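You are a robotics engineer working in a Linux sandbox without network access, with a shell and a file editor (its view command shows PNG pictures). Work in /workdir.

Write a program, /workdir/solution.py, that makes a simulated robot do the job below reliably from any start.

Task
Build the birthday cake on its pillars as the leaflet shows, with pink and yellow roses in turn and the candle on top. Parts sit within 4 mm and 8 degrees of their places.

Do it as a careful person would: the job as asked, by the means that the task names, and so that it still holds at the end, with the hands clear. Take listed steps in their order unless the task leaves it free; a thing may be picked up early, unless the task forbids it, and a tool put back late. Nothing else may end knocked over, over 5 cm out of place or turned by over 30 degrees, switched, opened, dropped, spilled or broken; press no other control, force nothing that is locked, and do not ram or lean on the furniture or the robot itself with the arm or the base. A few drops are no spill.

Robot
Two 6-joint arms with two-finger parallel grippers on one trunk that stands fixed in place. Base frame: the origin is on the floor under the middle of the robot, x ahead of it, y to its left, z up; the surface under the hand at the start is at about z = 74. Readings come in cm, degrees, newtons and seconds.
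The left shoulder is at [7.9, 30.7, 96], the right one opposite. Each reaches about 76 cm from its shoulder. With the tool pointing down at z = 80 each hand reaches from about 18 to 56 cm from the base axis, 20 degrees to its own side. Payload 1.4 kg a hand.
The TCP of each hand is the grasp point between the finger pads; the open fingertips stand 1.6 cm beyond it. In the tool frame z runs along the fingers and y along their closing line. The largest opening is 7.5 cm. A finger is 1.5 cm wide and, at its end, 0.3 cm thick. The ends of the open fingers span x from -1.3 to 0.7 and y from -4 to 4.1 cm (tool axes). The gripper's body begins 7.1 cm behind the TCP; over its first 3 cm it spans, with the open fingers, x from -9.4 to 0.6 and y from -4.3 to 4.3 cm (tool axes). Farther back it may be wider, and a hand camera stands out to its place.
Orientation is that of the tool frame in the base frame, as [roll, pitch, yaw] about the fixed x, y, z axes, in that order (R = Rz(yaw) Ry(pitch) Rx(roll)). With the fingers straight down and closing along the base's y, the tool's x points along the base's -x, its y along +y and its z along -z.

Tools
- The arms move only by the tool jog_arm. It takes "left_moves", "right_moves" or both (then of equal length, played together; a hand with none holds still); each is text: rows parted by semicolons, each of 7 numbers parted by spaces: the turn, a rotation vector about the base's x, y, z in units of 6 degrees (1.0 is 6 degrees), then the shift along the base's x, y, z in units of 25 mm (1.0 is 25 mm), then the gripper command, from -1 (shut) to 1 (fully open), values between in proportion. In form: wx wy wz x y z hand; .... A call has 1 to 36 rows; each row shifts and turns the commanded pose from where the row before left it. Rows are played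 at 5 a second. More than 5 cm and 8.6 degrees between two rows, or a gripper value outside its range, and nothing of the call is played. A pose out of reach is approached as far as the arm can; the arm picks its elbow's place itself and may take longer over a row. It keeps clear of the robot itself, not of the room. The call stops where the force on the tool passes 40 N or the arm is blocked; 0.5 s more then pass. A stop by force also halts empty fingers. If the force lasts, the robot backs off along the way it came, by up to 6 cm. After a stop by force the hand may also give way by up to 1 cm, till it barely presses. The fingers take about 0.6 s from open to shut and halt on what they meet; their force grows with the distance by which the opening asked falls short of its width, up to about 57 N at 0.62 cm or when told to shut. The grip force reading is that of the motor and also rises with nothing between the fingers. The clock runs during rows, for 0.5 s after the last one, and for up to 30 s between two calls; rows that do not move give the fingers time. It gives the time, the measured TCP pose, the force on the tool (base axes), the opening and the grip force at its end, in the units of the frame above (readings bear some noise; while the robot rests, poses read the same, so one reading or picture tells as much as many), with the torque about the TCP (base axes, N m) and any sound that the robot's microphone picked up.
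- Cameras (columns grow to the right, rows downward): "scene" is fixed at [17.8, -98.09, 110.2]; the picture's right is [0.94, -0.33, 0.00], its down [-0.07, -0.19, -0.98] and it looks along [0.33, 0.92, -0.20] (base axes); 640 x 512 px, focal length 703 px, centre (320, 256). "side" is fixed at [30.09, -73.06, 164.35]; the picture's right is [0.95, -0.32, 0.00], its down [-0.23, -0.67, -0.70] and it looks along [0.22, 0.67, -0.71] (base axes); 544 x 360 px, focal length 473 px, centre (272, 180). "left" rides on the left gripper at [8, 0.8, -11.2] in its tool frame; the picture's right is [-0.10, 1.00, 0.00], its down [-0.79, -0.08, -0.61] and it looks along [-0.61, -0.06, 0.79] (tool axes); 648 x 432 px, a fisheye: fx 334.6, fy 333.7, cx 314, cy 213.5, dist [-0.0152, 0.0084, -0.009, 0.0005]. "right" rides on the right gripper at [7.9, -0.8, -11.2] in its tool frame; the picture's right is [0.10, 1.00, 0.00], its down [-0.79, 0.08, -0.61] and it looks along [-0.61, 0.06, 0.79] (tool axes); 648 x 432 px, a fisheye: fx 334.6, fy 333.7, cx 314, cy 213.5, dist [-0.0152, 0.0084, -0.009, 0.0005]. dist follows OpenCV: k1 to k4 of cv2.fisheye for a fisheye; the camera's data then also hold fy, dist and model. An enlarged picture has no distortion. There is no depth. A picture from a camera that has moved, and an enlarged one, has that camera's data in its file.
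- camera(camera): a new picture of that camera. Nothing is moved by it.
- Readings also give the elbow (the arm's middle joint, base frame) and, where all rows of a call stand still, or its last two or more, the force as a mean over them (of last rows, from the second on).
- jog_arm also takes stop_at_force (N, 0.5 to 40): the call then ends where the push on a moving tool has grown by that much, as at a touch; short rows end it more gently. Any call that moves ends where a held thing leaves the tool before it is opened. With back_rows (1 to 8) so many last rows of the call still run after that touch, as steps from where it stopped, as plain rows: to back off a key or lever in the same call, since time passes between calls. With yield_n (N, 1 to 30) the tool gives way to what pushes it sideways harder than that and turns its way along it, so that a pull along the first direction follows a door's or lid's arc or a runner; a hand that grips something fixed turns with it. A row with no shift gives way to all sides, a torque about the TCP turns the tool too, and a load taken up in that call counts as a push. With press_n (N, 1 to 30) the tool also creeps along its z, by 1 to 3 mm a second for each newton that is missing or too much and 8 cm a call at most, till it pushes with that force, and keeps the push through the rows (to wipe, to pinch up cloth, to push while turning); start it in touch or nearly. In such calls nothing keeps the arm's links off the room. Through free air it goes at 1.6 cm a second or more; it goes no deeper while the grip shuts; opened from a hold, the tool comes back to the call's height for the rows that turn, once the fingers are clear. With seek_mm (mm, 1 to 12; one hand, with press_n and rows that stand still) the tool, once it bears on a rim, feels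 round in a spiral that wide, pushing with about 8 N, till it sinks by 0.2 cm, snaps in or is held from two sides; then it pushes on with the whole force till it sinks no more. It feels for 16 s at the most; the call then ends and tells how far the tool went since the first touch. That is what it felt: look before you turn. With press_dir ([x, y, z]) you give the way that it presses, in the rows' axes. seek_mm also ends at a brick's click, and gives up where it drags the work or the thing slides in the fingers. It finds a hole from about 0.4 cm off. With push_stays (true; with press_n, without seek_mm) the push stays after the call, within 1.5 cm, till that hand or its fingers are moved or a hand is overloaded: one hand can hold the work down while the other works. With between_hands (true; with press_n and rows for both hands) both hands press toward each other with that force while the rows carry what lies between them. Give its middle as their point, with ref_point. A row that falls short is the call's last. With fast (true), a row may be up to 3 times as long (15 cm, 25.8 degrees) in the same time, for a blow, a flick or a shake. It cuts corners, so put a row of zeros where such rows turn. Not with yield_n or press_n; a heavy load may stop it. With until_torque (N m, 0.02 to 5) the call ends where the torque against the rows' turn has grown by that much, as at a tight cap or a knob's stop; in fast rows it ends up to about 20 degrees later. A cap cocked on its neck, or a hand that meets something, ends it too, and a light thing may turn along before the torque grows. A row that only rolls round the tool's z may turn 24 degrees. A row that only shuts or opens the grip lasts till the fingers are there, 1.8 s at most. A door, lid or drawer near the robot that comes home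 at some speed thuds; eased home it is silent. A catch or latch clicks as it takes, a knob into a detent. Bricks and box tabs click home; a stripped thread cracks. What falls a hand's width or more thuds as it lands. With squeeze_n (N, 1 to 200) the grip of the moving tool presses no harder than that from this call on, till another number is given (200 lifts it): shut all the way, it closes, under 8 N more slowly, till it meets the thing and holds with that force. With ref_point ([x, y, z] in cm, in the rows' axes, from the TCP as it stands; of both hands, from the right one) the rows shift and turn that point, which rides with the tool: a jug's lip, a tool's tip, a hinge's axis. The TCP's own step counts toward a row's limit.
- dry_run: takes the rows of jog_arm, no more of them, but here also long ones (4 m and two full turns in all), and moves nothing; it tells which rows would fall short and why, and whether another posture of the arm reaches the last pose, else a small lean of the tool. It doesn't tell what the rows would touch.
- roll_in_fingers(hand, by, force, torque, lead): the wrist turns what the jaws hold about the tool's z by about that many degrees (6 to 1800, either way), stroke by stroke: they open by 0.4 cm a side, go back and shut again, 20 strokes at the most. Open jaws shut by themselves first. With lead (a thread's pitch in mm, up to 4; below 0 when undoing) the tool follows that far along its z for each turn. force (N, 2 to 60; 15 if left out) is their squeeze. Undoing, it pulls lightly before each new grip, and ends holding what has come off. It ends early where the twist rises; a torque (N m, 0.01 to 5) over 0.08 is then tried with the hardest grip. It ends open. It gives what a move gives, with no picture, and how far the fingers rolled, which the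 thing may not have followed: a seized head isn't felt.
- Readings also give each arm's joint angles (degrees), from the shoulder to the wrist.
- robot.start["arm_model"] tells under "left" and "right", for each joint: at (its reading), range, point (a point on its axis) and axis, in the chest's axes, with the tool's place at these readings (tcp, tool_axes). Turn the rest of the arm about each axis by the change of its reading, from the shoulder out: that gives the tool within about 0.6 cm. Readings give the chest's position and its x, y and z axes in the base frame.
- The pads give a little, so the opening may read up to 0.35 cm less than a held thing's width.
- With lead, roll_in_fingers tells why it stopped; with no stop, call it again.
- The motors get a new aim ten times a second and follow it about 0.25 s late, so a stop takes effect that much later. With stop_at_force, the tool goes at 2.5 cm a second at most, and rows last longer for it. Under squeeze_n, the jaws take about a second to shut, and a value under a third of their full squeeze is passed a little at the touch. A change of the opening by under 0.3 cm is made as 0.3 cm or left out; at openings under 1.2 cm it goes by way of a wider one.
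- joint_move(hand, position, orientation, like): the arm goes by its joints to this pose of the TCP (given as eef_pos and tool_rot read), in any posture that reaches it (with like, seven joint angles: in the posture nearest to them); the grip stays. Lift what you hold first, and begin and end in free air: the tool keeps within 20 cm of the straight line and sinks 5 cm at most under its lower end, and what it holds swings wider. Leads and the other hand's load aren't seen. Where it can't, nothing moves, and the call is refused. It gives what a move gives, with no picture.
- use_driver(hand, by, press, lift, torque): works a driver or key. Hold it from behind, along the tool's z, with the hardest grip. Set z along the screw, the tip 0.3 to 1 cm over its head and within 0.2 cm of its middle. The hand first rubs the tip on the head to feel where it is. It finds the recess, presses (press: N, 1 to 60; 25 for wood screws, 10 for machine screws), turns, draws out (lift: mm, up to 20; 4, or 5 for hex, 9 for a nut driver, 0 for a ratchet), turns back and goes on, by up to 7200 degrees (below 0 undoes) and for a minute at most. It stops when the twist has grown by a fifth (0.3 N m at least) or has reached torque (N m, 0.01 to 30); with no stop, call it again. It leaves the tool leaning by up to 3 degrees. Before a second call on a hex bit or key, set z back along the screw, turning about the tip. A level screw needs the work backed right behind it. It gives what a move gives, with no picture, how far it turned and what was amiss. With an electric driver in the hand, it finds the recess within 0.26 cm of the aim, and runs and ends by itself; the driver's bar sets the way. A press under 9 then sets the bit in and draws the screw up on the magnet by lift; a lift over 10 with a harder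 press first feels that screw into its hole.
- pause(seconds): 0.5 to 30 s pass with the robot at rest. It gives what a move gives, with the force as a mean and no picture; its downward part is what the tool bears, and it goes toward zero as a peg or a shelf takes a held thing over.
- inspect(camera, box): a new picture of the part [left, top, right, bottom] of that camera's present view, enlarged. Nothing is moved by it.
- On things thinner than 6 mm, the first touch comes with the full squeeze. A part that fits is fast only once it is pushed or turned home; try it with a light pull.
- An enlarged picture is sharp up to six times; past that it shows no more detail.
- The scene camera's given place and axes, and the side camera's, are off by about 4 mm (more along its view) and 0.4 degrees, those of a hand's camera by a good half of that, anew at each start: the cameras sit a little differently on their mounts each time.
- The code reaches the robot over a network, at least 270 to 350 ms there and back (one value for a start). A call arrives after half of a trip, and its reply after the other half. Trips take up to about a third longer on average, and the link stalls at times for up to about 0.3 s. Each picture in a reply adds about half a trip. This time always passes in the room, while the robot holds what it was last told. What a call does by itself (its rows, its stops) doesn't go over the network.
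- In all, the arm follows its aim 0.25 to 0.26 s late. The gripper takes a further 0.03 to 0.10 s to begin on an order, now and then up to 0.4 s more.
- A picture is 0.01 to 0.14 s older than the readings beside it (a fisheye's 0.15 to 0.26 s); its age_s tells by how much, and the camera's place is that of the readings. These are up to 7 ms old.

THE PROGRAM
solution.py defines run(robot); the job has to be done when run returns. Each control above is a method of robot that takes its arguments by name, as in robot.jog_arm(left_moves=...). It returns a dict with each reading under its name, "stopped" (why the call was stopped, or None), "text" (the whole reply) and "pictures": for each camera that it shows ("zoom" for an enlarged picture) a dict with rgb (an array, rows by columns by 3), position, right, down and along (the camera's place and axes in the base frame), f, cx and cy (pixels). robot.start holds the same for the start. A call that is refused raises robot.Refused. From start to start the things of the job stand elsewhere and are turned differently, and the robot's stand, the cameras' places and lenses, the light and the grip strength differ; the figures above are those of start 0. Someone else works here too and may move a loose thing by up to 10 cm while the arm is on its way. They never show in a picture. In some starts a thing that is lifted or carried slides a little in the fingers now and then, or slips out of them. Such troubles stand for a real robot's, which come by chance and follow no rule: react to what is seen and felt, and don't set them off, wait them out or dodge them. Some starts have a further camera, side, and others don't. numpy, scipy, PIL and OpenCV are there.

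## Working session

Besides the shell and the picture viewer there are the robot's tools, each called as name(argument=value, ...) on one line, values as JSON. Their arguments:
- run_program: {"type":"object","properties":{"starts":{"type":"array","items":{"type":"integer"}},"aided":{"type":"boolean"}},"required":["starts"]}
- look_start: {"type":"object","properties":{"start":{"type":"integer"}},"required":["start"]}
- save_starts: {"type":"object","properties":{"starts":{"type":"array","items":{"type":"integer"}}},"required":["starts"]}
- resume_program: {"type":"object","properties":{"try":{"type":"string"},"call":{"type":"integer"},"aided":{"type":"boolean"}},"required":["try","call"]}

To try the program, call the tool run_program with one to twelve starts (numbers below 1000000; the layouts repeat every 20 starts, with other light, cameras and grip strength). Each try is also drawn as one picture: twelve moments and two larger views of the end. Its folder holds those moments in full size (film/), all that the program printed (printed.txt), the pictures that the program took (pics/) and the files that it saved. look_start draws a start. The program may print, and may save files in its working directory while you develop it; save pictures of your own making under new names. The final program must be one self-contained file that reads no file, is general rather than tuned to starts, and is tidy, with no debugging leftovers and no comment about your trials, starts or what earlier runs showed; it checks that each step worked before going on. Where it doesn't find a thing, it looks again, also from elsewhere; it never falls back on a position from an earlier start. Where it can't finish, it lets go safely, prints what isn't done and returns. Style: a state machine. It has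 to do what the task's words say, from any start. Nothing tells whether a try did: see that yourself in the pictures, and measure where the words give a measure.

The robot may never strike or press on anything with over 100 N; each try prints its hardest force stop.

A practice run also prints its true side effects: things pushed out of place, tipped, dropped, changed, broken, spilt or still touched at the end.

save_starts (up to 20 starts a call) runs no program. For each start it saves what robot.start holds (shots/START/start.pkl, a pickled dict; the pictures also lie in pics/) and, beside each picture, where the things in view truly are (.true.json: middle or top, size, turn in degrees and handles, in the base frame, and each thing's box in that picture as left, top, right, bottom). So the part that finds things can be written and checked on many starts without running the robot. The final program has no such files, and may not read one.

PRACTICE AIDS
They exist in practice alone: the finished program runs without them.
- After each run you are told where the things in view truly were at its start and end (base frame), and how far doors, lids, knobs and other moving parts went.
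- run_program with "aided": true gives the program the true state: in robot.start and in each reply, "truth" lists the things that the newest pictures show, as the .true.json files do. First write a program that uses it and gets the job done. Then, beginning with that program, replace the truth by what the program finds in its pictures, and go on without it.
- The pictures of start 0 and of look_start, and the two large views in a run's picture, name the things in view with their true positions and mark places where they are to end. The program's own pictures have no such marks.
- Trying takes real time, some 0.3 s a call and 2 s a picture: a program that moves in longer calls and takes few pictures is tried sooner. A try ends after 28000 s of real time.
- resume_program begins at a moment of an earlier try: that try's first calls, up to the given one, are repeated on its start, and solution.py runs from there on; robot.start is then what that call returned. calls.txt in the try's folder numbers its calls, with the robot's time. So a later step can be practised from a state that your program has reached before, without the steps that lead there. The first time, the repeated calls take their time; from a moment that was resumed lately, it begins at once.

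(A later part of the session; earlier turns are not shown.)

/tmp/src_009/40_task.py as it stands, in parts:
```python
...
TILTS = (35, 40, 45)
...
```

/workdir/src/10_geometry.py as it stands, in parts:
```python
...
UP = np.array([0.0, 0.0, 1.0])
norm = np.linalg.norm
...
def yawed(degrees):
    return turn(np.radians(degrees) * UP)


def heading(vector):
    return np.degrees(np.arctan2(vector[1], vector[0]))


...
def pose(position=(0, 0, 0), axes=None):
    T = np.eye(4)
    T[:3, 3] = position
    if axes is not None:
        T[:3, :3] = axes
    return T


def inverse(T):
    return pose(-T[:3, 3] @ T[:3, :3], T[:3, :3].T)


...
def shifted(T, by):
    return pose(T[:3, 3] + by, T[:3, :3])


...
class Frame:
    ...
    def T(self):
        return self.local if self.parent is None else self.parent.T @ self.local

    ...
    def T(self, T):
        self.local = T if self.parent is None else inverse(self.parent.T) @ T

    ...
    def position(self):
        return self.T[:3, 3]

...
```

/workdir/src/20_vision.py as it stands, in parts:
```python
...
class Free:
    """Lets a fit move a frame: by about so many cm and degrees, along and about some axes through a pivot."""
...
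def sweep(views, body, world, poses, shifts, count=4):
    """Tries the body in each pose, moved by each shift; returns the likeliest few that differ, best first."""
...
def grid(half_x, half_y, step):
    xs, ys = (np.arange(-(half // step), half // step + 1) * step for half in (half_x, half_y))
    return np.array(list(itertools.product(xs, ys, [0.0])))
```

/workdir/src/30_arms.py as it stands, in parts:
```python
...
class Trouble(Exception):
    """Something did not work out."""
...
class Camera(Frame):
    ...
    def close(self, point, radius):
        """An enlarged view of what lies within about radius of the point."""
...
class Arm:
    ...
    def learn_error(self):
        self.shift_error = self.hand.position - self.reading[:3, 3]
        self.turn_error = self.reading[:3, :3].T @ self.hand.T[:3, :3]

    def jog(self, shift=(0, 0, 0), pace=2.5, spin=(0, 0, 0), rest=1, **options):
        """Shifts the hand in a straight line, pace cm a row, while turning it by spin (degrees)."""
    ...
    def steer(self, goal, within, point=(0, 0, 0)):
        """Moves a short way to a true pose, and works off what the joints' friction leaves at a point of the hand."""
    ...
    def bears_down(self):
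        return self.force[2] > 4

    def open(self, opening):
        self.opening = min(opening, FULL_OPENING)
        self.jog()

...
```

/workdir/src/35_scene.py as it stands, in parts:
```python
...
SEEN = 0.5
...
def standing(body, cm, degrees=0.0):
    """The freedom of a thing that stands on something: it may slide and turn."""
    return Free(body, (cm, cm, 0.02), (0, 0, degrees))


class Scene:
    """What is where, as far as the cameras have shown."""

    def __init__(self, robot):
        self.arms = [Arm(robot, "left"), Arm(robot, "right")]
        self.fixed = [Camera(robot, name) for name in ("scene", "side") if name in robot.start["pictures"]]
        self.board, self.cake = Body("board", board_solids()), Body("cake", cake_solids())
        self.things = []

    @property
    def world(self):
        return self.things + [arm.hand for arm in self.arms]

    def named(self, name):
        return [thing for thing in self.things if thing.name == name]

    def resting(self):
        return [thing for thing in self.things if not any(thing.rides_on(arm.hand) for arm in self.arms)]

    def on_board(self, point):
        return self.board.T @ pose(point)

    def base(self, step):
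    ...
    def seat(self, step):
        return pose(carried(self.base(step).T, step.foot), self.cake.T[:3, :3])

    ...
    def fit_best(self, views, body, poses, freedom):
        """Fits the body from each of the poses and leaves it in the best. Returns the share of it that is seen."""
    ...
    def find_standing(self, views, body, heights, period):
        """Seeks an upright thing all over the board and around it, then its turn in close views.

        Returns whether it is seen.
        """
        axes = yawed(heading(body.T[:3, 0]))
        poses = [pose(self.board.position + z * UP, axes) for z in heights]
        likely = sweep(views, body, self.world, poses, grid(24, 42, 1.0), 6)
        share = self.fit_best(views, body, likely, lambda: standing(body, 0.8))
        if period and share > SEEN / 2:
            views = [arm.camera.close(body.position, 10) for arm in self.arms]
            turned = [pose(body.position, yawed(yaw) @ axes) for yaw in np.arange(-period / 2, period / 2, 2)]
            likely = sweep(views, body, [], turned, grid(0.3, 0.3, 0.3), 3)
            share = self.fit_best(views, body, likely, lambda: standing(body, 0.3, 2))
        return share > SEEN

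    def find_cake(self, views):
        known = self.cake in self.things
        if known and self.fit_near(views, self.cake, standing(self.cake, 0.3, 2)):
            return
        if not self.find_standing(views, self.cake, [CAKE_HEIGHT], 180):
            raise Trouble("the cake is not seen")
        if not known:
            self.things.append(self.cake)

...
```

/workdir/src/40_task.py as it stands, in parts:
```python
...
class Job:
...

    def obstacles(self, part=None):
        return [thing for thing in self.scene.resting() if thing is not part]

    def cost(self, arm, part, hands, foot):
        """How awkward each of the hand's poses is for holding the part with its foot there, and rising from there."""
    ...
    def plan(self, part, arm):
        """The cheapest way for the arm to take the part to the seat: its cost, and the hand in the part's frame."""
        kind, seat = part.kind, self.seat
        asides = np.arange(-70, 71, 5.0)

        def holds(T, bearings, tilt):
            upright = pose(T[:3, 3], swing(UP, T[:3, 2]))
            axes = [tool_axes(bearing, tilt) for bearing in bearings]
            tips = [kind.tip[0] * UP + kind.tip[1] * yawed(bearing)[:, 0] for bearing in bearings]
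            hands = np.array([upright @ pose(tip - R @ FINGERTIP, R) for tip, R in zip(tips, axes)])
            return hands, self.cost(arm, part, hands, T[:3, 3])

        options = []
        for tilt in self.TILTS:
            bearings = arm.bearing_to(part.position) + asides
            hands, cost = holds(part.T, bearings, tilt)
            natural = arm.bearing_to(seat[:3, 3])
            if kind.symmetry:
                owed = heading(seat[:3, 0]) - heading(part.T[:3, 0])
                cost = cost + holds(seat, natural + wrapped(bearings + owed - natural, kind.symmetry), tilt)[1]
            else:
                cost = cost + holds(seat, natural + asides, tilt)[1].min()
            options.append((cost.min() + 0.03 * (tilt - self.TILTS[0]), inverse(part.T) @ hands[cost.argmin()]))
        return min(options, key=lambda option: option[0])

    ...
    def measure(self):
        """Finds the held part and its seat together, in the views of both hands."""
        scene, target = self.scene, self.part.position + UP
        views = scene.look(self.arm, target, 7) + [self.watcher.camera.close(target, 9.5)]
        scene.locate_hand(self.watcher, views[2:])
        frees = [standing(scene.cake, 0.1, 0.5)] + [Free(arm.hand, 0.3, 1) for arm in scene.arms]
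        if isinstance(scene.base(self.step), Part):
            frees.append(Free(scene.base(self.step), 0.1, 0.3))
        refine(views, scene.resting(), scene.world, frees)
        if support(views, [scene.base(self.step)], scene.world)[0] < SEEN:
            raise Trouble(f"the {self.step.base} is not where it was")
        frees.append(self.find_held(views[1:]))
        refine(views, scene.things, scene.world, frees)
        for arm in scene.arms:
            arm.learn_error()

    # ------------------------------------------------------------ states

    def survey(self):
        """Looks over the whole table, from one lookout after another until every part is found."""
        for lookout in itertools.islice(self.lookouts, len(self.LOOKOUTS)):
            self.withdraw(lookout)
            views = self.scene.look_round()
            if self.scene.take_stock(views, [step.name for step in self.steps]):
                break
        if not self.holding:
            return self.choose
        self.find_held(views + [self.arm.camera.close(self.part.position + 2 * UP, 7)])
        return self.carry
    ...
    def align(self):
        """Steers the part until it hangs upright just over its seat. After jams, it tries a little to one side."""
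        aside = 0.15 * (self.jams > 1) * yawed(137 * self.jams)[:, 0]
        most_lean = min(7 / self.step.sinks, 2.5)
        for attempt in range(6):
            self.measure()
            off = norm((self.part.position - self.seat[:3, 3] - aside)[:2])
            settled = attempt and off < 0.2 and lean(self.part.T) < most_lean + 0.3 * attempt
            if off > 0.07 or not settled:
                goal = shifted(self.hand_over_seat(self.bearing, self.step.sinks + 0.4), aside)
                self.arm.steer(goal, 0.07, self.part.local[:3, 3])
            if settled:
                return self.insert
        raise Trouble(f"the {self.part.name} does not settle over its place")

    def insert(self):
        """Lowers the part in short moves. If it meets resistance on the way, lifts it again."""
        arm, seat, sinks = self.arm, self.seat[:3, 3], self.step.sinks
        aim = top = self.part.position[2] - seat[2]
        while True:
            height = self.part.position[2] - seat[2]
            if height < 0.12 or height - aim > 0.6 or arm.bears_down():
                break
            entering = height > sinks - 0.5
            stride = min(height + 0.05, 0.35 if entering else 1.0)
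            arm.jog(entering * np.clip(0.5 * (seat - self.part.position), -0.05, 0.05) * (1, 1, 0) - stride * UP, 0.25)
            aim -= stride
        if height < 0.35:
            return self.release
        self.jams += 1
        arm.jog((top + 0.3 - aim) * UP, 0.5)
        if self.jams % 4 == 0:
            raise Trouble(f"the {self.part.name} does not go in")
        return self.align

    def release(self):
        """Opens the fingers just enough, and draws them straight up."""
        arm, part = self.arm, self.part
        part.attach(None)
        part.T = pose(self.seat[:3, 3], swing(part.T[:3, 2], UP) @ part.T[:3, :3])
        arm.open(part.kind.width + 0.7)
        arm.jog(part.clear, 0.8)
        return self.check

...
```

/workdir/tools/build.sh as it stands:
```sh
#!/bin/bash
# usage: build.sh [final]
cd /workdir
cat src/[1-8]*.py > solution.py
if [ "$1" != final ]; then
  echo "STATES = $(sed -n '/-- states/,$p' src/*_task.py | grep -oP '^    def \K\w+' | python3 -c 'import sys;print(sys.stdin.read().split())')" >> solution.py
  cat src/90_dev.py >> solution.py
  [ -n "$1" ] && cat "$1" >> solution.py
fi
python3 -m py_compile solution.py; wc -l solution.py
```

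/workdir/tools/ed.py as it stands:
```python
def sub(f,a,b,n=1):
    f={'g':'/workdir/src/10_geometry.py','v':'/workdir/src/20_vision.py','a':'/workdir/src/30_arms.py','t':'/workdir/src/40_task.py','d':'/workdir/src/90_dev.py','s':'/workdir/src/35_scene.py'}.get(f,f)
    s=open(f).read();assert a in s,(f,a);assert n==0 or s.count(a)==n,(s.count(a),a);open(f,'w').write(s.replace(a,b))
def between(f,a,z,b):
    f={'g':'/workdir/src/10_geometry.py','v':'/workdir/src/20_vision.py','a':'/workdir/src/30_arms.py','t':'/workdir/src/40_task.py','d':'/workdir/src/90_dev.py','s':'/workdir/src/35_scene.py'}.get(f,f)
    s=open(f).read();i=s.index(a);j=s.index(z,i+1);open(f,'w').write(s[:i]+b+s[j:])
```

```bash
cd /workdir && for s in 17 19 6; do echo == $s; awk '/^INSERT.*rose/{p=1} /^(CHECK|ALIGN|RECOVER)/{if(p)print; p=0} p' runs/012_start$s/log.txt | head -42 | cut -c1-130; done
```

```text
== 17
INSERT t=340.5 call=215 cpu=51 pink rose [ 5.5  3.1 -1.6] right bearing 68 tilt 37
      jog#216 r hand [56.7  -6.32 85.76] miss [-0.04 -0.03  0.04] F [ 0.2 -0.1  0.8] w 2.18
      jog#217 r hand [56.81 -6.19 85.53] miss [0.09 0.11 0.12] F [-1.5  0.3  1.2] w 2.18
      jog#218 r hand [56.86 -6.08 85.27] miss [0.1  0.16 0.09] F [0.2 0.3 3.1] w 2.18
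      jog#219 r hand [56.92 -6.02 84.99] miss [0.11 0.11 0.07] F [ 0.9 -0.1  2.5] w 2.18
      jog#220 r hand [57.01 -5.92 84.2 ] miss [0.09 0.1  0.18] F [-3.  -0.7  4. ] w 2.18
      jog#221 r hand [57.15 -5.87 84.06] miss [0.14 0.05 0.05] F [1.3 0.9 4.2] w 2.18
RELEASE t=349.5 call=221 cpu=51 pink rose [ 5.5  3.1 -1.6] right bearing 69 tilt 39
      jog#222 r hand [56.8  -6.12 83.65] miss [-0.35 -0.25 -0.41] F [-0.9 -0.1  0.5] w 2.96
      jog#223 r hand [56.58 -6.34 86.25] miss [-0.22 -0.22 -0.45] F [-0.2 -0.1 -0.2] w 2.96
CHECK t=352.9 call=223 cpu=51 pink rose [ 5.5  3.1 -1.6] right bearing 68 tilt 38
INSERT t=442.9 call=282 cpu=67 pink rose [ 5.5  3.1 -1.6] left bearing -78 tilt 51
      jog#283 l hand [56.89 -4.32 85.72] miss [0.07 0.01 0.13] F [ 1.4 -1.6  0.9] w 2.18
      jog#284 l hand [56.93 -4.42 85.51] miss [ 0.08 -0.1   0.14] F [-1.8  0.2  0.9] w 2.18
      jog#285 l hand [56.88 -4.48 85.2 ] miss [-0.   -0.11  0.04] F [ 0.6 -0.1  0.3] w 2.18
      jog#286 l hand [56.91 -4.56 85.  ] miss [ 0.07 -0.13  0.15] F [-0.4  0.2  2.6] w 2.18
      jog#287 l hand [56.87 -4.53 84.69] miss [ 0.01 -0.02  0.04] F [-0.5 -0.8  2.8] w 2.18
      jog#288 l hand [57.   -4.68 84.16] miss [ 0.13 -0.15  0.35] F [-2.   0.   4.9] w 2.18
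RELEASE t=452.2 call=288 cpu=67 pink rose [ 5.5  3.1 -1.6] left bearing -78 tilt 53
      jog#289 l hand [57.19 -4.81 84.44] miss [ 0.19 -0.13  0.28] F [-0.4  0.7  1.3] w 3.0
      jog#290 l hand [56.63 -4.2  86.06] miss [-0.56  0.61 -1.43] F [ 0.3  1.  -0.7] w 3.0
CHECK t=456.0 call=290 cpu=67 pink rose [ 5.5  3.1 -1.6] left bearing -78 tilt 51
INSERT t=531.6 call=338 cpu=79 pink rose [ 5.5  3.1 -1.6] left bearing -80 tilt 52
      jog#339 l hand [56.76 -4.47 85.38] miss [-0.11  0.02  0.01] F [ 1.2 -1.3  0. ] w 2.15
      jog#340 l hand [56.91 -4.48 85.31] miss [0.1  0.01 0.28] F [ 0.3 -0.7  0.6] w 2.15
      jog#341 l hand [56.94 -4.63 85.15] miss [ 0.06 -0.14  0.19] F [-0.1  0.6  2.7] w 2.15
      jog#342 l hand [56.97 -4.73 84.92] miss [ 0.08 -0.15  0.12] F [ 0.3 -0.4  2.9] w 2.15
      jog#343 l hand [56.78 -4.47 85.93] miss [-0.19  0.26 -0.69] F [ 0.4 -2.  -0.4] w 2.15
ALIGN t=539.3 call=343 cpu=79 pink rose [ 5.5  3.1 -1.6] left bearing -80 tilt 53
INSERT t=547.7 call=351 cpu=82 pink rose [ 5.5  3.1 -1.6] left bearing -80 tilt 57
      jog#352 l hand [56.87 -4.5  85.25] miss [-0.02  0.    0.13] F [ 0.3 -0.5  0. ] w 2.15
      jog#353 l hand [56.94 -4.51 84.99] miss [ 0.07 -0.02  0.09] F [-1.6  0.2  0.7] w 2.15
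      jog#354 l hand [57.   -4.56 84.85] miss [ 0.1  -0.06  0.21] F [-3.7  1.2  1.3] w 2.15
      jog#355 l hand [56.96 -4.63 84.66] miss [ 0.01 -0.12  0.16] F [-2.7  1.5  1.8] w 2.15
      jog#356 l hand [56.79 -4.52 85.72] miss [-0.17  0.11 -0.64] F [ 0.4  0.4 -0.7] w 2.15
ALIGN t=555.6 call=356 cpu=82 pink rose [ 5.5  3.1 -1.6] left bearing -80 tilt 58
INSERT t=577.5 call=376 cpu=89 pink rose [ 5.5  3.1 -1.6] left bearing -80 tilt 50
      jog#377 l hand [56.8  -4.67 85.07] miss [-0.12  0.02 -0.03] F [ 1.  -1.1  0.3] w 2.15
      jog#378 l hand [56.94 -4.72 84.94] miss [ 0.09 -0.1   0.22] F [ 0.  -0.5  1.4] w 2.15
      jog#379 l hand [56.93 -4.88 84.73] miss [ 0.01 -0.21  0.14] F [ 3.  -1.4  1. ] w 2.18
      jog#380 l hand [57.07 -4.86 84.44] miss [ 0.17 -0.03  0.06] F [0.3 0.6 3.8] w 2.18
      jog#381 l hand [57.08 -5.01 83.74] miss [ 0.01 -0.15  0.3 ] F [0.2 0.1 4.2] w 2.18
== 19
INSERT t=329.9 call=207 cpu=49 pink rose [ 5.5  3.1 -1.6] right bearing 69 tilt 39
      jog#208 r hand [56.48 -6.1  85.98] miss [-0.07  0.04  0.12] F [0.1 0.1 0.1] w 2.22
      jog#209 r hand [56.6  -6.09 85.64] miss [0.07 0.04 0.01] F [ 1.3 -0.8  0.4] w 2.22
      jog#210 r hand [56.78 -6.02 85.5 ] miss [0.2  0.1  0.21] F [1.7 0.  0.6] w 2.22
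      jog#211 r hand [56.85 -5.95 85.25] miss [0.12 0.12 0.1 ] F [3.  1.  1.8] w 2.22
      jog#212 r hand [56.81 -5.92 84.81] miss [ 0.01  0.08 -0.09] F [-0.5 -0.6  3.7] w 2.22
      jog#213 r hand [56.87 -5.85 84.33] miss [0.06 0.07 0.25] F [0.9 0.9 2.2] w 2.22
RELEASE t=342.2 call=213 cpu=49 pink rose [ 5.5  3.1 -1.6] right bearing 69 tilt 41
      jog#214 r hand [56.72 -6.03 84.  ] miss [-0.15 -0.18 -0.33] F [-1.   0.3  0.5] w 3.0
      jog#215 r hand [56.53 -6.13 86.7 ] miss [-0.19 -0.1  -0.35] F [-0.6  0.3  0. ] w 3.0
CHECK t=345.5 call=215 cpu=49 pink rose [ 5.5  3.1 -1.6] right bearing 69 tilt 39
INSERT t=429.6 call=270 cpu=62 pink rose [ 5.5  3.1 -1.6] left bearing -77 tilt 44
      jog#271 l hand [56.8  -4.59 85.77] miss [ 0.11 -0.18  0.1 ] F [ 1.8 -1.4  3.2] w 2.22
      jog#272 l hand [56.83 -4.59 85.56] miss [ 0.08 -0.05  0.14] F [ 0.3 -0.8  4. ] w 2.22
      jog#273 l hand [56.88 -4.63 85.3 ] miss [ 0.1  -0.09  0.09] F [ 1.2 -2.   1.1] w 2.22
      jog#274 l hand [56.79 -4.66 84.82] miss [-0.04 -0.08 -0.13] F [ 1.9 -1.6  2.3] w 2.22
      jog#275 l hand [56.87 -4.88 84.35] miss [ 0.08 -0.22  0.38] F [-0.3 -0.3  2.7] w 2.22
RELEASE t=437.3 call=275 cpu=62 pink rose [ 5.5  3.1 -1.6] left bearing -78 tilt 45
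      jog#276 l hand [56.98 -4.99 84.33] miss [ 0.11 -0.11 -0.02] F [ 2.3 -2.2  2.5] w 3.0
      jog#277 l hand [56.43 -4.3  86.55] miss [-0.55  0.69 -0.83] F [-0.6  0.9 -0.4] w 3.0
CHECK t=440.5 call=277 cpu=62 pink rose [ 5.5  3.1 -1.6] left bearing -78 tilt 44
== 6
INSERT t=320.5 call=192 cpu=47 pink rose [ 5.5  3.1 -1.6] left bearing -76 tilt 32
      jog#193 l hand [50.43  5.85 86.28] miss [ 0.04 -0.04  0.24] F [ 0.8 -0.4  0.7] w 2.19
      jog#194 l hand [50.45  5.77 85.97] miss [ 0.05 -0.09  0.04] F [-0.2  0.1  2.1] w 2.16
      jog#195 l hand [50.49  5.7  85.72] miss [ 0.09 -0.12  0.1 ] F [-1.9  0.4  1.4] w 2.16
      jog#196 l hand [50.49  5.6  85.55] miss [ 0.05 -0.15  0.18] F [ 0.2 -0.7  1.5] w 2.16
      jog#197 l hand [50.68  5.36 84.7 ] miss [ 0.19 -0.24  0.15] F [-0.2 -1.   4.4] w 2.19
RELEASE t=328.3 call=197 cpu=47 pink rose [ 5.5  3.1 -1.6] left bearing -77 tilt 34
      jog#198 l hand [50.72  5.15 84.91] miss [ 0.04 -0.21  0.21] F [-0.5  0.7  0.1] w 2.97
      jog#199 l hand [50.21  5.87 87.03] miss [-0.51  0.72 -0.93] F [ 1.   0.3 -1.3] w 2.97
CHECK t=332.5 call=199 cpu=47 pink rose [ 5.5  3.1 -1.6] left bearing -76 tilt 32
INSERT t=462.0 call=267 cpu=68 pink rose [ 5.5  3.1 -1.6] left bearing -72 tilt 33
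      jog#268 l hand [50.34  5.93 86.15] miss [ 0.03 -0.05  0.15] F [-0.6 -0.1  0.8] w 2.19
      jog#269 l hand [50.37  5.86 85.93] miss [ 0.04 -0.09  0.13] F [-0.8  0.8  3.9] w 2.19
      jog#270 l hand [50.39  5.86 85.65] miss [ 0.05 -0.05  0.07] F [-1.6  0.7  5.2] w 2.19
      jog#271 l hand [50.24  6.02 86.34] miss [-0.15  0.16 -0.66] F [ 0.  -0.4 -0.8] w 2.19
ALIGN t=471.4 call=271 cpu=68 pink rose [ 5.5  3.1 -1.6] left bearing -72 tilt 33
INSERT t=482.1 call=280 cpu=71 pink rose [ 5.5  3.1 -1.6] left bearing -72 tilt 26
      jog#281 l hand [50.38  5.85 86.1 ] miss [ 0.03 -0.05  0.15] F [-0.1 -0.7  2.8] w 2.19
      jog#282 l hand [50.41  5.82 85.83] miss [ 0.04 -0.05  0.08] F [-0.4 -0.1  2.6] w 2.19
      jog#283 l hand [50.4   5.85 85.58] miss [ 0.01 -0.    0.1 ] F [-0.5 -0.4  3.6] w 2.19
      jog#284 l hand [50.35  5.85 85.3 ] miss [-0.03 -0.02  0.07] F [-0.5  0.2  6. ] w 2.19
      jog#285 l hand [50.28  5.87 86.29] miss [-0.07  0.02 -0.71] F [ 0.4 -0.3 -0.5] w 2.19
ALIGN t=489.9 call=285 cpu=71 pink rose [ 5.5  3.1 -1.6] left bearing -72 tilt 26
INSERT t=503.9 call=297 cpu=75 pink rose [ 5.5  3.1 -1.6] left bearing -72 tilt 13
      jog#298 l hand [50.27  5.56 85.92] miss [-0.2   0.05 -0.12] F [ 1.6 -0.5  2.1] w 2.19
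      jog#299 l hand [50.31  5.6  85.71] miss [-0.01  0.03  0.14] F [ 1.4 -0.8  2.3] w 2.19
      jog#300 l hand [50.35  5.65 85.6 ] miss [-0.01  0.06  0.24] F [-0.9  0.2  1.8] w 2.19
      jog#301 l hand [50.37  5.62 85.31] miss [-0.03  0.01  0.06] F [-0.8  1.2  5. ] w 2.19
      jog#302 l hand [50.54  5.44 86.56] miss [ 0.17 -0.18 -0.45] F [-0.4  0.6 -0.2] w 2.19
ALIGN t=511.7 call=302 cpu=75 pink rose [ 5.5  3.1 -1.6] left bearing -71 tilt 14
INSERT t=606.4 call=368 cpu=90 pink rose [ 5.5  3.1 -1.6] left bearing -72 tilt 11
      jog#369 l hand [50.49  5.67 85.96] miss [0.01 0.07 0.07] F [ 2.8 -1.8  0.6] w 2.19
      jog#370 l hand [50.54  5.64 85.82] miss [0.07 0.02 0.21] F [0.8 0.1 1. ] w 2.19
      jog#371 l hand [50.56  5.66 85.45] miss [ 0.07  0.07 -0.02] F [ 2.4 -0.2  3.3] w 2.19
      jog#372 l hand [50.55  5.66 84.89] miss [-0.01  0.    0.44] F [1.3 1.  9.3] w 2.19
      jog#373 l hand [50.53  5.66 86.66] miss [-0.02  0.   -0.58] F [ 1.4 -0.8  0.5] w 2.19
!! TROUBLE the pink rose does not go in
RECOVER t=618.2 call=373 cpu=90 pink rose [ 5.5  3.1 -1.6] left bearing -72 tilt 11
INSERT t=681.8 call=413 cpu=100 pink rose [ 5.5  3.1 -1.6] left bearing -74 tilt 11
      jog#414 l hand [50.34  5.54 86.04] miss [-0.02  0.03  0.  ] F [-0.2 -1.   0.2] w 2.19
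      jog#415 l hand [50.41  5.56 85.68] miss [ 0.02  0.02 -0.01] F [ 1.  -0.8  2.2] w 2.19
      jog#416 l hand [50.45  5.55 85.51] miss [ 0.01 -0.    0.18] F [0.8 0.3 4.5] w 2.19
```

```bash
cd /workdir && awk '/^INSERT.*rose/{p=1} /^(RELEASE|ALIGN|RECOVER)/{p=0} p' runs/012_start16/log.txt | head -24 | cut -c1-130; cat tools/forces.py; python tools/forces.py 010 | tail -20
```

```text
INSERT t=326.2 call=206 cpu=47 pink rose [ 5.5  3.1 -1.6] left bearing 1 tilt 36
      jog#207 l hand [58.66  3.07 85.89] miss [-0.04  0.01  0.16] F [ 0.1 -0.3  0.1] w 2.16
      jog#208 l hand [58.74  3.07 85.71] miss [0.04 0.   0.17] F [-0.5  0.4  0.1] w 2.16
      jog#209 l hand [58.7   3.17 85.18] miss [-0.03  0.1  -0.18] F [ 1.1 -1.  -0.2] w 2.16
      jog#210 l hand [58.71  3.08 84.4 ] miss [ 0.01 -0.09  0.22] F [-1.1  0.7  0.1] w 2.16
      jog#211 l hand [58.74  3.07 84.13] miss [ 0.03 -0.01  0.03] F [-1.1 -0.4  1.8] w 2.16
INSERT t=384.6 call=242 cpu=54 pink rose [-5.5  3.1 -1.6] left bearing -12 tilt 34
      jog#243 l hand [47.92  3.26 85.95] miss [-0.01  0.04  0.11] F [-0.4  0.5  0.9] w 2.21
      jog#244 l hand [47.9   3.25 85.55] miss [-0.02  0.01 -0.05] F [-0.5 -0.3  0.1] w 2.21
      jog#245 l hand [47.88  3.2  85.17] miss [-0.03 -0.03 -0.03] F [ 0.1 -0.2  0.6] w 2.21
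      jog#246 l hand [47.9   3.25 84.22] miss [0.02 0.05 0.05] F [ 0.6 -0.7  0.5] w 2.21
INSERT t=439.8 call=278 cpu=61 pink rose [-0.  -6.3 -1.6] right bearing 41 tilt 34
      jog#279 r hand [53.32 -6.73 86.11] miss [ 0.09 -0.05  0.17] F [-0.7  0.2  1. ] w 2.16
      jog#280 r hand [53.26 -6.65 85.68] miss [-0.02  0.06 -0.08] F [-0.6 -0.9 -0.3] w 2.16
      jog#281 r hand [53.27 -6.68 85.46] miss [ 0.01 -0.01  0.13] F [-0.6 -0.9  0.5] w 2.16
      jog#282 r hand [53.24 -6.72 85.01] miss [-0.02 -0.04 -0.1 ] F [-0.6 -0.5  0.1] w 2.16
      jog#283 r hand [53.26 -6.72 84.19] miss [0.02 0.   0.  ] F [ 0.3  0.  -0.4] w 2.16
INSERT t=495.9 call=316 cpu=69 yellow rose [ 5.5 -3.2 -1.6] right bearing -6 tilt 37
      jog#317 r hand [58.45 -3.19 85.63] miss [-0.11 -0.06 -0.07] F [ 0.5 -0.3  0. ] w 2.16
      jog#318 r hand [58.49 -3.11 85.46] miss [-0.01  0.03  0.18] F [ 0.7 -0.3  0.4] w 2.16
      jog#319 r hand [58.61 -3.05 85.07] miss [ 0.09  0.06 -0.04] F [-1.9 -1.3  0. ] w 2.16
      jog#320 r hand [58.59 -3.08 84.19] miss [-0.02 -0.03  0.11] F [1.1 0.3 0.3] w 2.16
INSERT t=548.9 call=353 cpu=78 yellow rose [-5.5 -3.2 -1.6] right bearing 15 tilt 34
      jog#354 r hand [47.68 -3.29 85.85] miss [-0.08  0.02  0.08] F [-1.3 -1.1  0.2] w 2.21
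import re,glob,sys,numpy as np
np.set_printoptions(suppress=True,linewidth=200,precision=1)
num=lambda s:np.array(s.split(),float)
for d in sorted(glob.glob(f'/workdir/runs/{sys.argv[1]}*'),key=lambda d:int(d.split('start')[1])):
    st=None;F={};ins=[];cur=None
    for l in open(d+'/log.txt'):
        if re.match('[A-Z]+ t=',l):
            st=l.split()[0]
            if st=='INSERT':cur=[];ins.append(cur)
        m=re.search(r'jog#.*F \[(.*?)\]',l)
        if m:
            F.setdefault(st,[]).append(num(m[1]))
            if st=='INSERT':cur.append(num(m[1]))
    free=np.array(F.get('CARRY',[])+F.get('ALIGN',[]))
    print(d.split('start')[1].ljust(4),'free max',np.abs(free).max(0),'appr',np.abs(F['APPROACH']).max(0),'insert xy/z',' '.join('%.0f/%.0f'%(np.linalg.norm(np.array(c)[:,:2],axis=1).max(),np.array(c)[:,2].max()) for c in ins if c))
0    free max [3.7 2.9 1.8] appr [3.4 1.3 1.6] insert xy/z 1/0 1/1 1/1 2/1 2/0 1/0 2/0 2/1 1/1 2/0 1/-0 3/1 2/1
3    free max [4.5 1.9 1.6] appr [3.8 1.8 1.7] insert xy/z 3/1 3/1 3/1 2/1 1/1 1/1 1/0 2/0 1/1 1/1 1/1 2/1 4/1
6    free max [2.8 2.1 1.5] appr [3.  1.5 1.6] insert xy/z 4/1 1/1 1/1 2/1 1/1 2/1 2/1 1/1 2/1 1/1 0/1 2/2 1/0
10   free max [3.3 2.2 1.9] appr [3.5 1.4 1.5] insert xy/z 2/2 2/2 1/1 2/1 1/2 1/0 1/0 2/2 1/1 1/1 2/1 2/1 2/1
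13   free max [4.3 2.8 1.6] appr [3.4 1.4 1.3] insert xy/z 2/2 1/1 1/1 1/3 1/1 1/1 2/1 2/1 1/1 1/0 2/1 1/-0 3/1
14   free max [3.  2.2 1.9] appr [2.4 1.7 1.5] insert xy/z 1/1 3/1 2/1 3/2 2/1 2/1 0/1 2/0 1/1 1/1 1/1 2/1 0/0
15   free max [3.8 2.3 2.3] appr [2.8 1.4 1.8] insert xy/z 2/2 2/2 3/1 3/1 3/0 3/0 2/1 1/1 1/1 1/1 1/2 3/0 2/1
16   free max [3.1 1.9 2.2] appr [3.2 1.1 1.7] insert xy/z 2/1 1/2 3/1 2/1 2/1 1/1 3/1 2/1 1/0 2/1 3/-0 2/0 1/2
17   free max [3.  1.9 1.9] appr [3.4 1.4 1.5] insert xy/z 2/2 2/0 2/1 2/0 1/1 2/0 2/1 2/-0 1/2 1/1 1/0 1/1 2/3
18   free max [2.9 2.6 1.9] appr [2.7 1.4 1.3] insert xy/z 2/1 1/1 3/2 1/1 1/1 1/1 1/1 4/1 2/1 1/1 1/0 2/1 3/1
19   free max [4.  2.6 2.1] appr [ 3.3 11.8  1.5] insert xy/z 3/1 1/1 3/1 2/1 1/1 1/1 1/0 2/1 1/1 2/1 2/1 3/1 3/0
30   free max [3.3 2.6 2. ] appr [3.3 1.3 1.6] insert xy/z 1/1 2/1 2/1 1/1 2/0 1/1 1/1 2/0 1/1 2/0 2/1 3/-0 2/1
```

```bash
cd /workdir && cat > /tmp/e.py <<'E'
exec(open('/workdir/tools/ed.py').read())
sub('s','return Free(body, (cm, cm, 0.02), (0, 0, degrees))','return Free(body, (cm, cm, 0.035), (0, 0, degrees))')
between('s','        if period and share > SEEN / 2:','    def find_cake','''        if period and share > SEEN / 2:
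            place = body.position
            views = [arm.camera.close(place, 10) for arm in self.arms]
            turned = [pose(place, yawed(yaw) @ axes) for yaw in np.arange(-period / 2, period / 2, 2)]
            likely = sweep(views, body, [], turned, grid(0.3, 0.3, 0.3), 3)
            share = self.fit_best(views, body, likely, lambda: Free(body, 0.4, (0.3, 0.3, 3)))
            body.T = pose(place, yawed(heading(body.T[:3, 0])))
        return share > SEEN

''')
sub('t','''            options.append((cost.min() + 0.03 * (tilt - self.TILTS[0]), inverse(part.T) @ hands[cost.argmin()]))
''','''            # Steep fingers give the best view, but the seat must stay in reach if the part pivots in them.
            cost += 0.03 * (tilt - self.TILTS[0]) + 0.3 * min(holds(seat, natural + asides, tilt - 5)[1].min(), 2)
            options.append((cost.min(), inverse(part.T) @ hands[cost.argmin()]))
''')
sub('t','''    def obstacles(self, part=None):''','''    @property
    def height(self):
        """How far the part's foot is above its seat."""
        return self.part.position[2] - self.seat[2, 3]

    def obstacles(self, part=None):''')
sub('t','''        for arm in scene.arms:
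            arm.learn_error()

''','''        for arm in scene.arms:
            arm.learn_error()
        if norm(frees[-1].spent) > 2:
            self.gripped = self.part.local

    def lower(self, level, stride, centring):
        """Lowers the part in strides until it is at that height over its seat, or meets resistance."""
        aim = self.height
        while level + 0.12 < self.height < aim + 0.6 and not self.arm.bears_down():
            drop = min(self.height - level + 0.05, stride)
            off = (self.part.position - self.seat[:3, 3]) * (1, 1, 0)
            self.arm.jog(np.clip(-0.5 * off, -centring, centring) - drop * UP, 0.25)
            aim -= drop

''')
sub('t','''            if settled:
                return self.insert''','''            if settled:
                return self.enter''')
between('t','    def insert(self):','    def release(self):','''    def enter(self):
        """Lowers the part a little way in and looks whether it has caught, since a miss can hardly be felt."""
        self.lower(self.step.sinks - 0.6, 0.35, 0.05)
        self.measure()
        return self.insert if self.height < self.step.sinks - 0.25 else self.back_out

    def insert(self):
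        """Lowers the part the rest of the way."""
        self.lower(0, 1.0, 0)
        return self.release if self.height < 0.35 else self.back_out

    def back_out(self):
        """Lifts a part that has missed its seat or jammed in it, to try again."""
        self.jams += 1
        self.arm.steer(shifted(self.arm.hand.T, (self.step.sinks + 0.8 - self.height) * UP), 0.2)
        if self.jams % 4 == 0:
            raise Trouble(f"the {self.part.name} does not go in")
        return self.align

''')
E
python /tmp/e.py && tools/build.sh && for s in 17 18; do grep -B4 -A2 "left the tool" runs/010_start$s/log.txt | cut -c1-150; done
```

```text
1462 solution.py
      jog#407 r hand [ 55.75 -19.1   78.09] miss [ 0.01 -0.01 -0.1 ] F [-0.9  0.1  0.8] w 5.23
      jog#408 r hand [ 55.57 -19.09  79.42] miss [-0.18  0.01 -0.27] F [-1.  -0.6 -0.7] w 5.23
    follow top tier [ 56.04 -18.95  75.81] lean 1.0 share 0.80 MOVED est-true [ 0.9   0.03 -0.35] tilt 0 yaw -91.0 o100
CARRY t=671.8 call=409 cpu=113 top tier [0.  0.  0.4] right bearing 12 tilt 35
      !! text ['stopped in row 5 (right hand): the held thing left the tool; the commanded pose is now the measured one']
!! TROUBLE the right arm stopped: stopped in row 5 (right hand): the held thing left the tool; the commanded pose is now the measured one
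      jog#410 r hand [ 55.85 -19.13  89.74] miss [ 0.28 -0.04 -4.99] F [-0.4  0.2  1. ] w 3.86
RECOVER t=674.8 call=410 cpu=113 top tier [0.  0.  0.4] right bearing 12 tilt 35
      jog#379 r hand [ 55.57 -18.88  77.87] miss [ 0.01 -0.05 -0.12] F [-0.8 -0.4  0.1] w 5.24
      jog#380 r hand [ 55.44 -18.92  79.27] miss [-0.13 -0.04 -0.2 ] F [0.4 0.4 0. ] w 5.24
    follow top tier [ 55.89 -18.79  75.7 ] lean 0.9 share 0.81 MOVED est-true [ 0.75  0.3  -0.45] tilt 0 yaw -90.0 o092
CARRY t=621.3 call=381 cpu=105 top tier [0.  0.  0.4] right bearing 12 tilt 34
      !! text ['stopped in row 5 (right hand): the held thing left the tool; the commanded pose is now the measured one']
!! TROUBLE the right arm stopped: stopped in row 5 (right hand): the held thing left the tool; the commanded pose is now the measured one
      jog#382 r hand [ 55.68 -18.94  89.38] miss [ 0.24 -0.02 -5.17] F [-0.6 -1.4 -0.5] w 4.0
RECOVER t=624.2 call=382 cpu=105 top tier [0.  0.  0.4] right bearing 12 tilt 35
```

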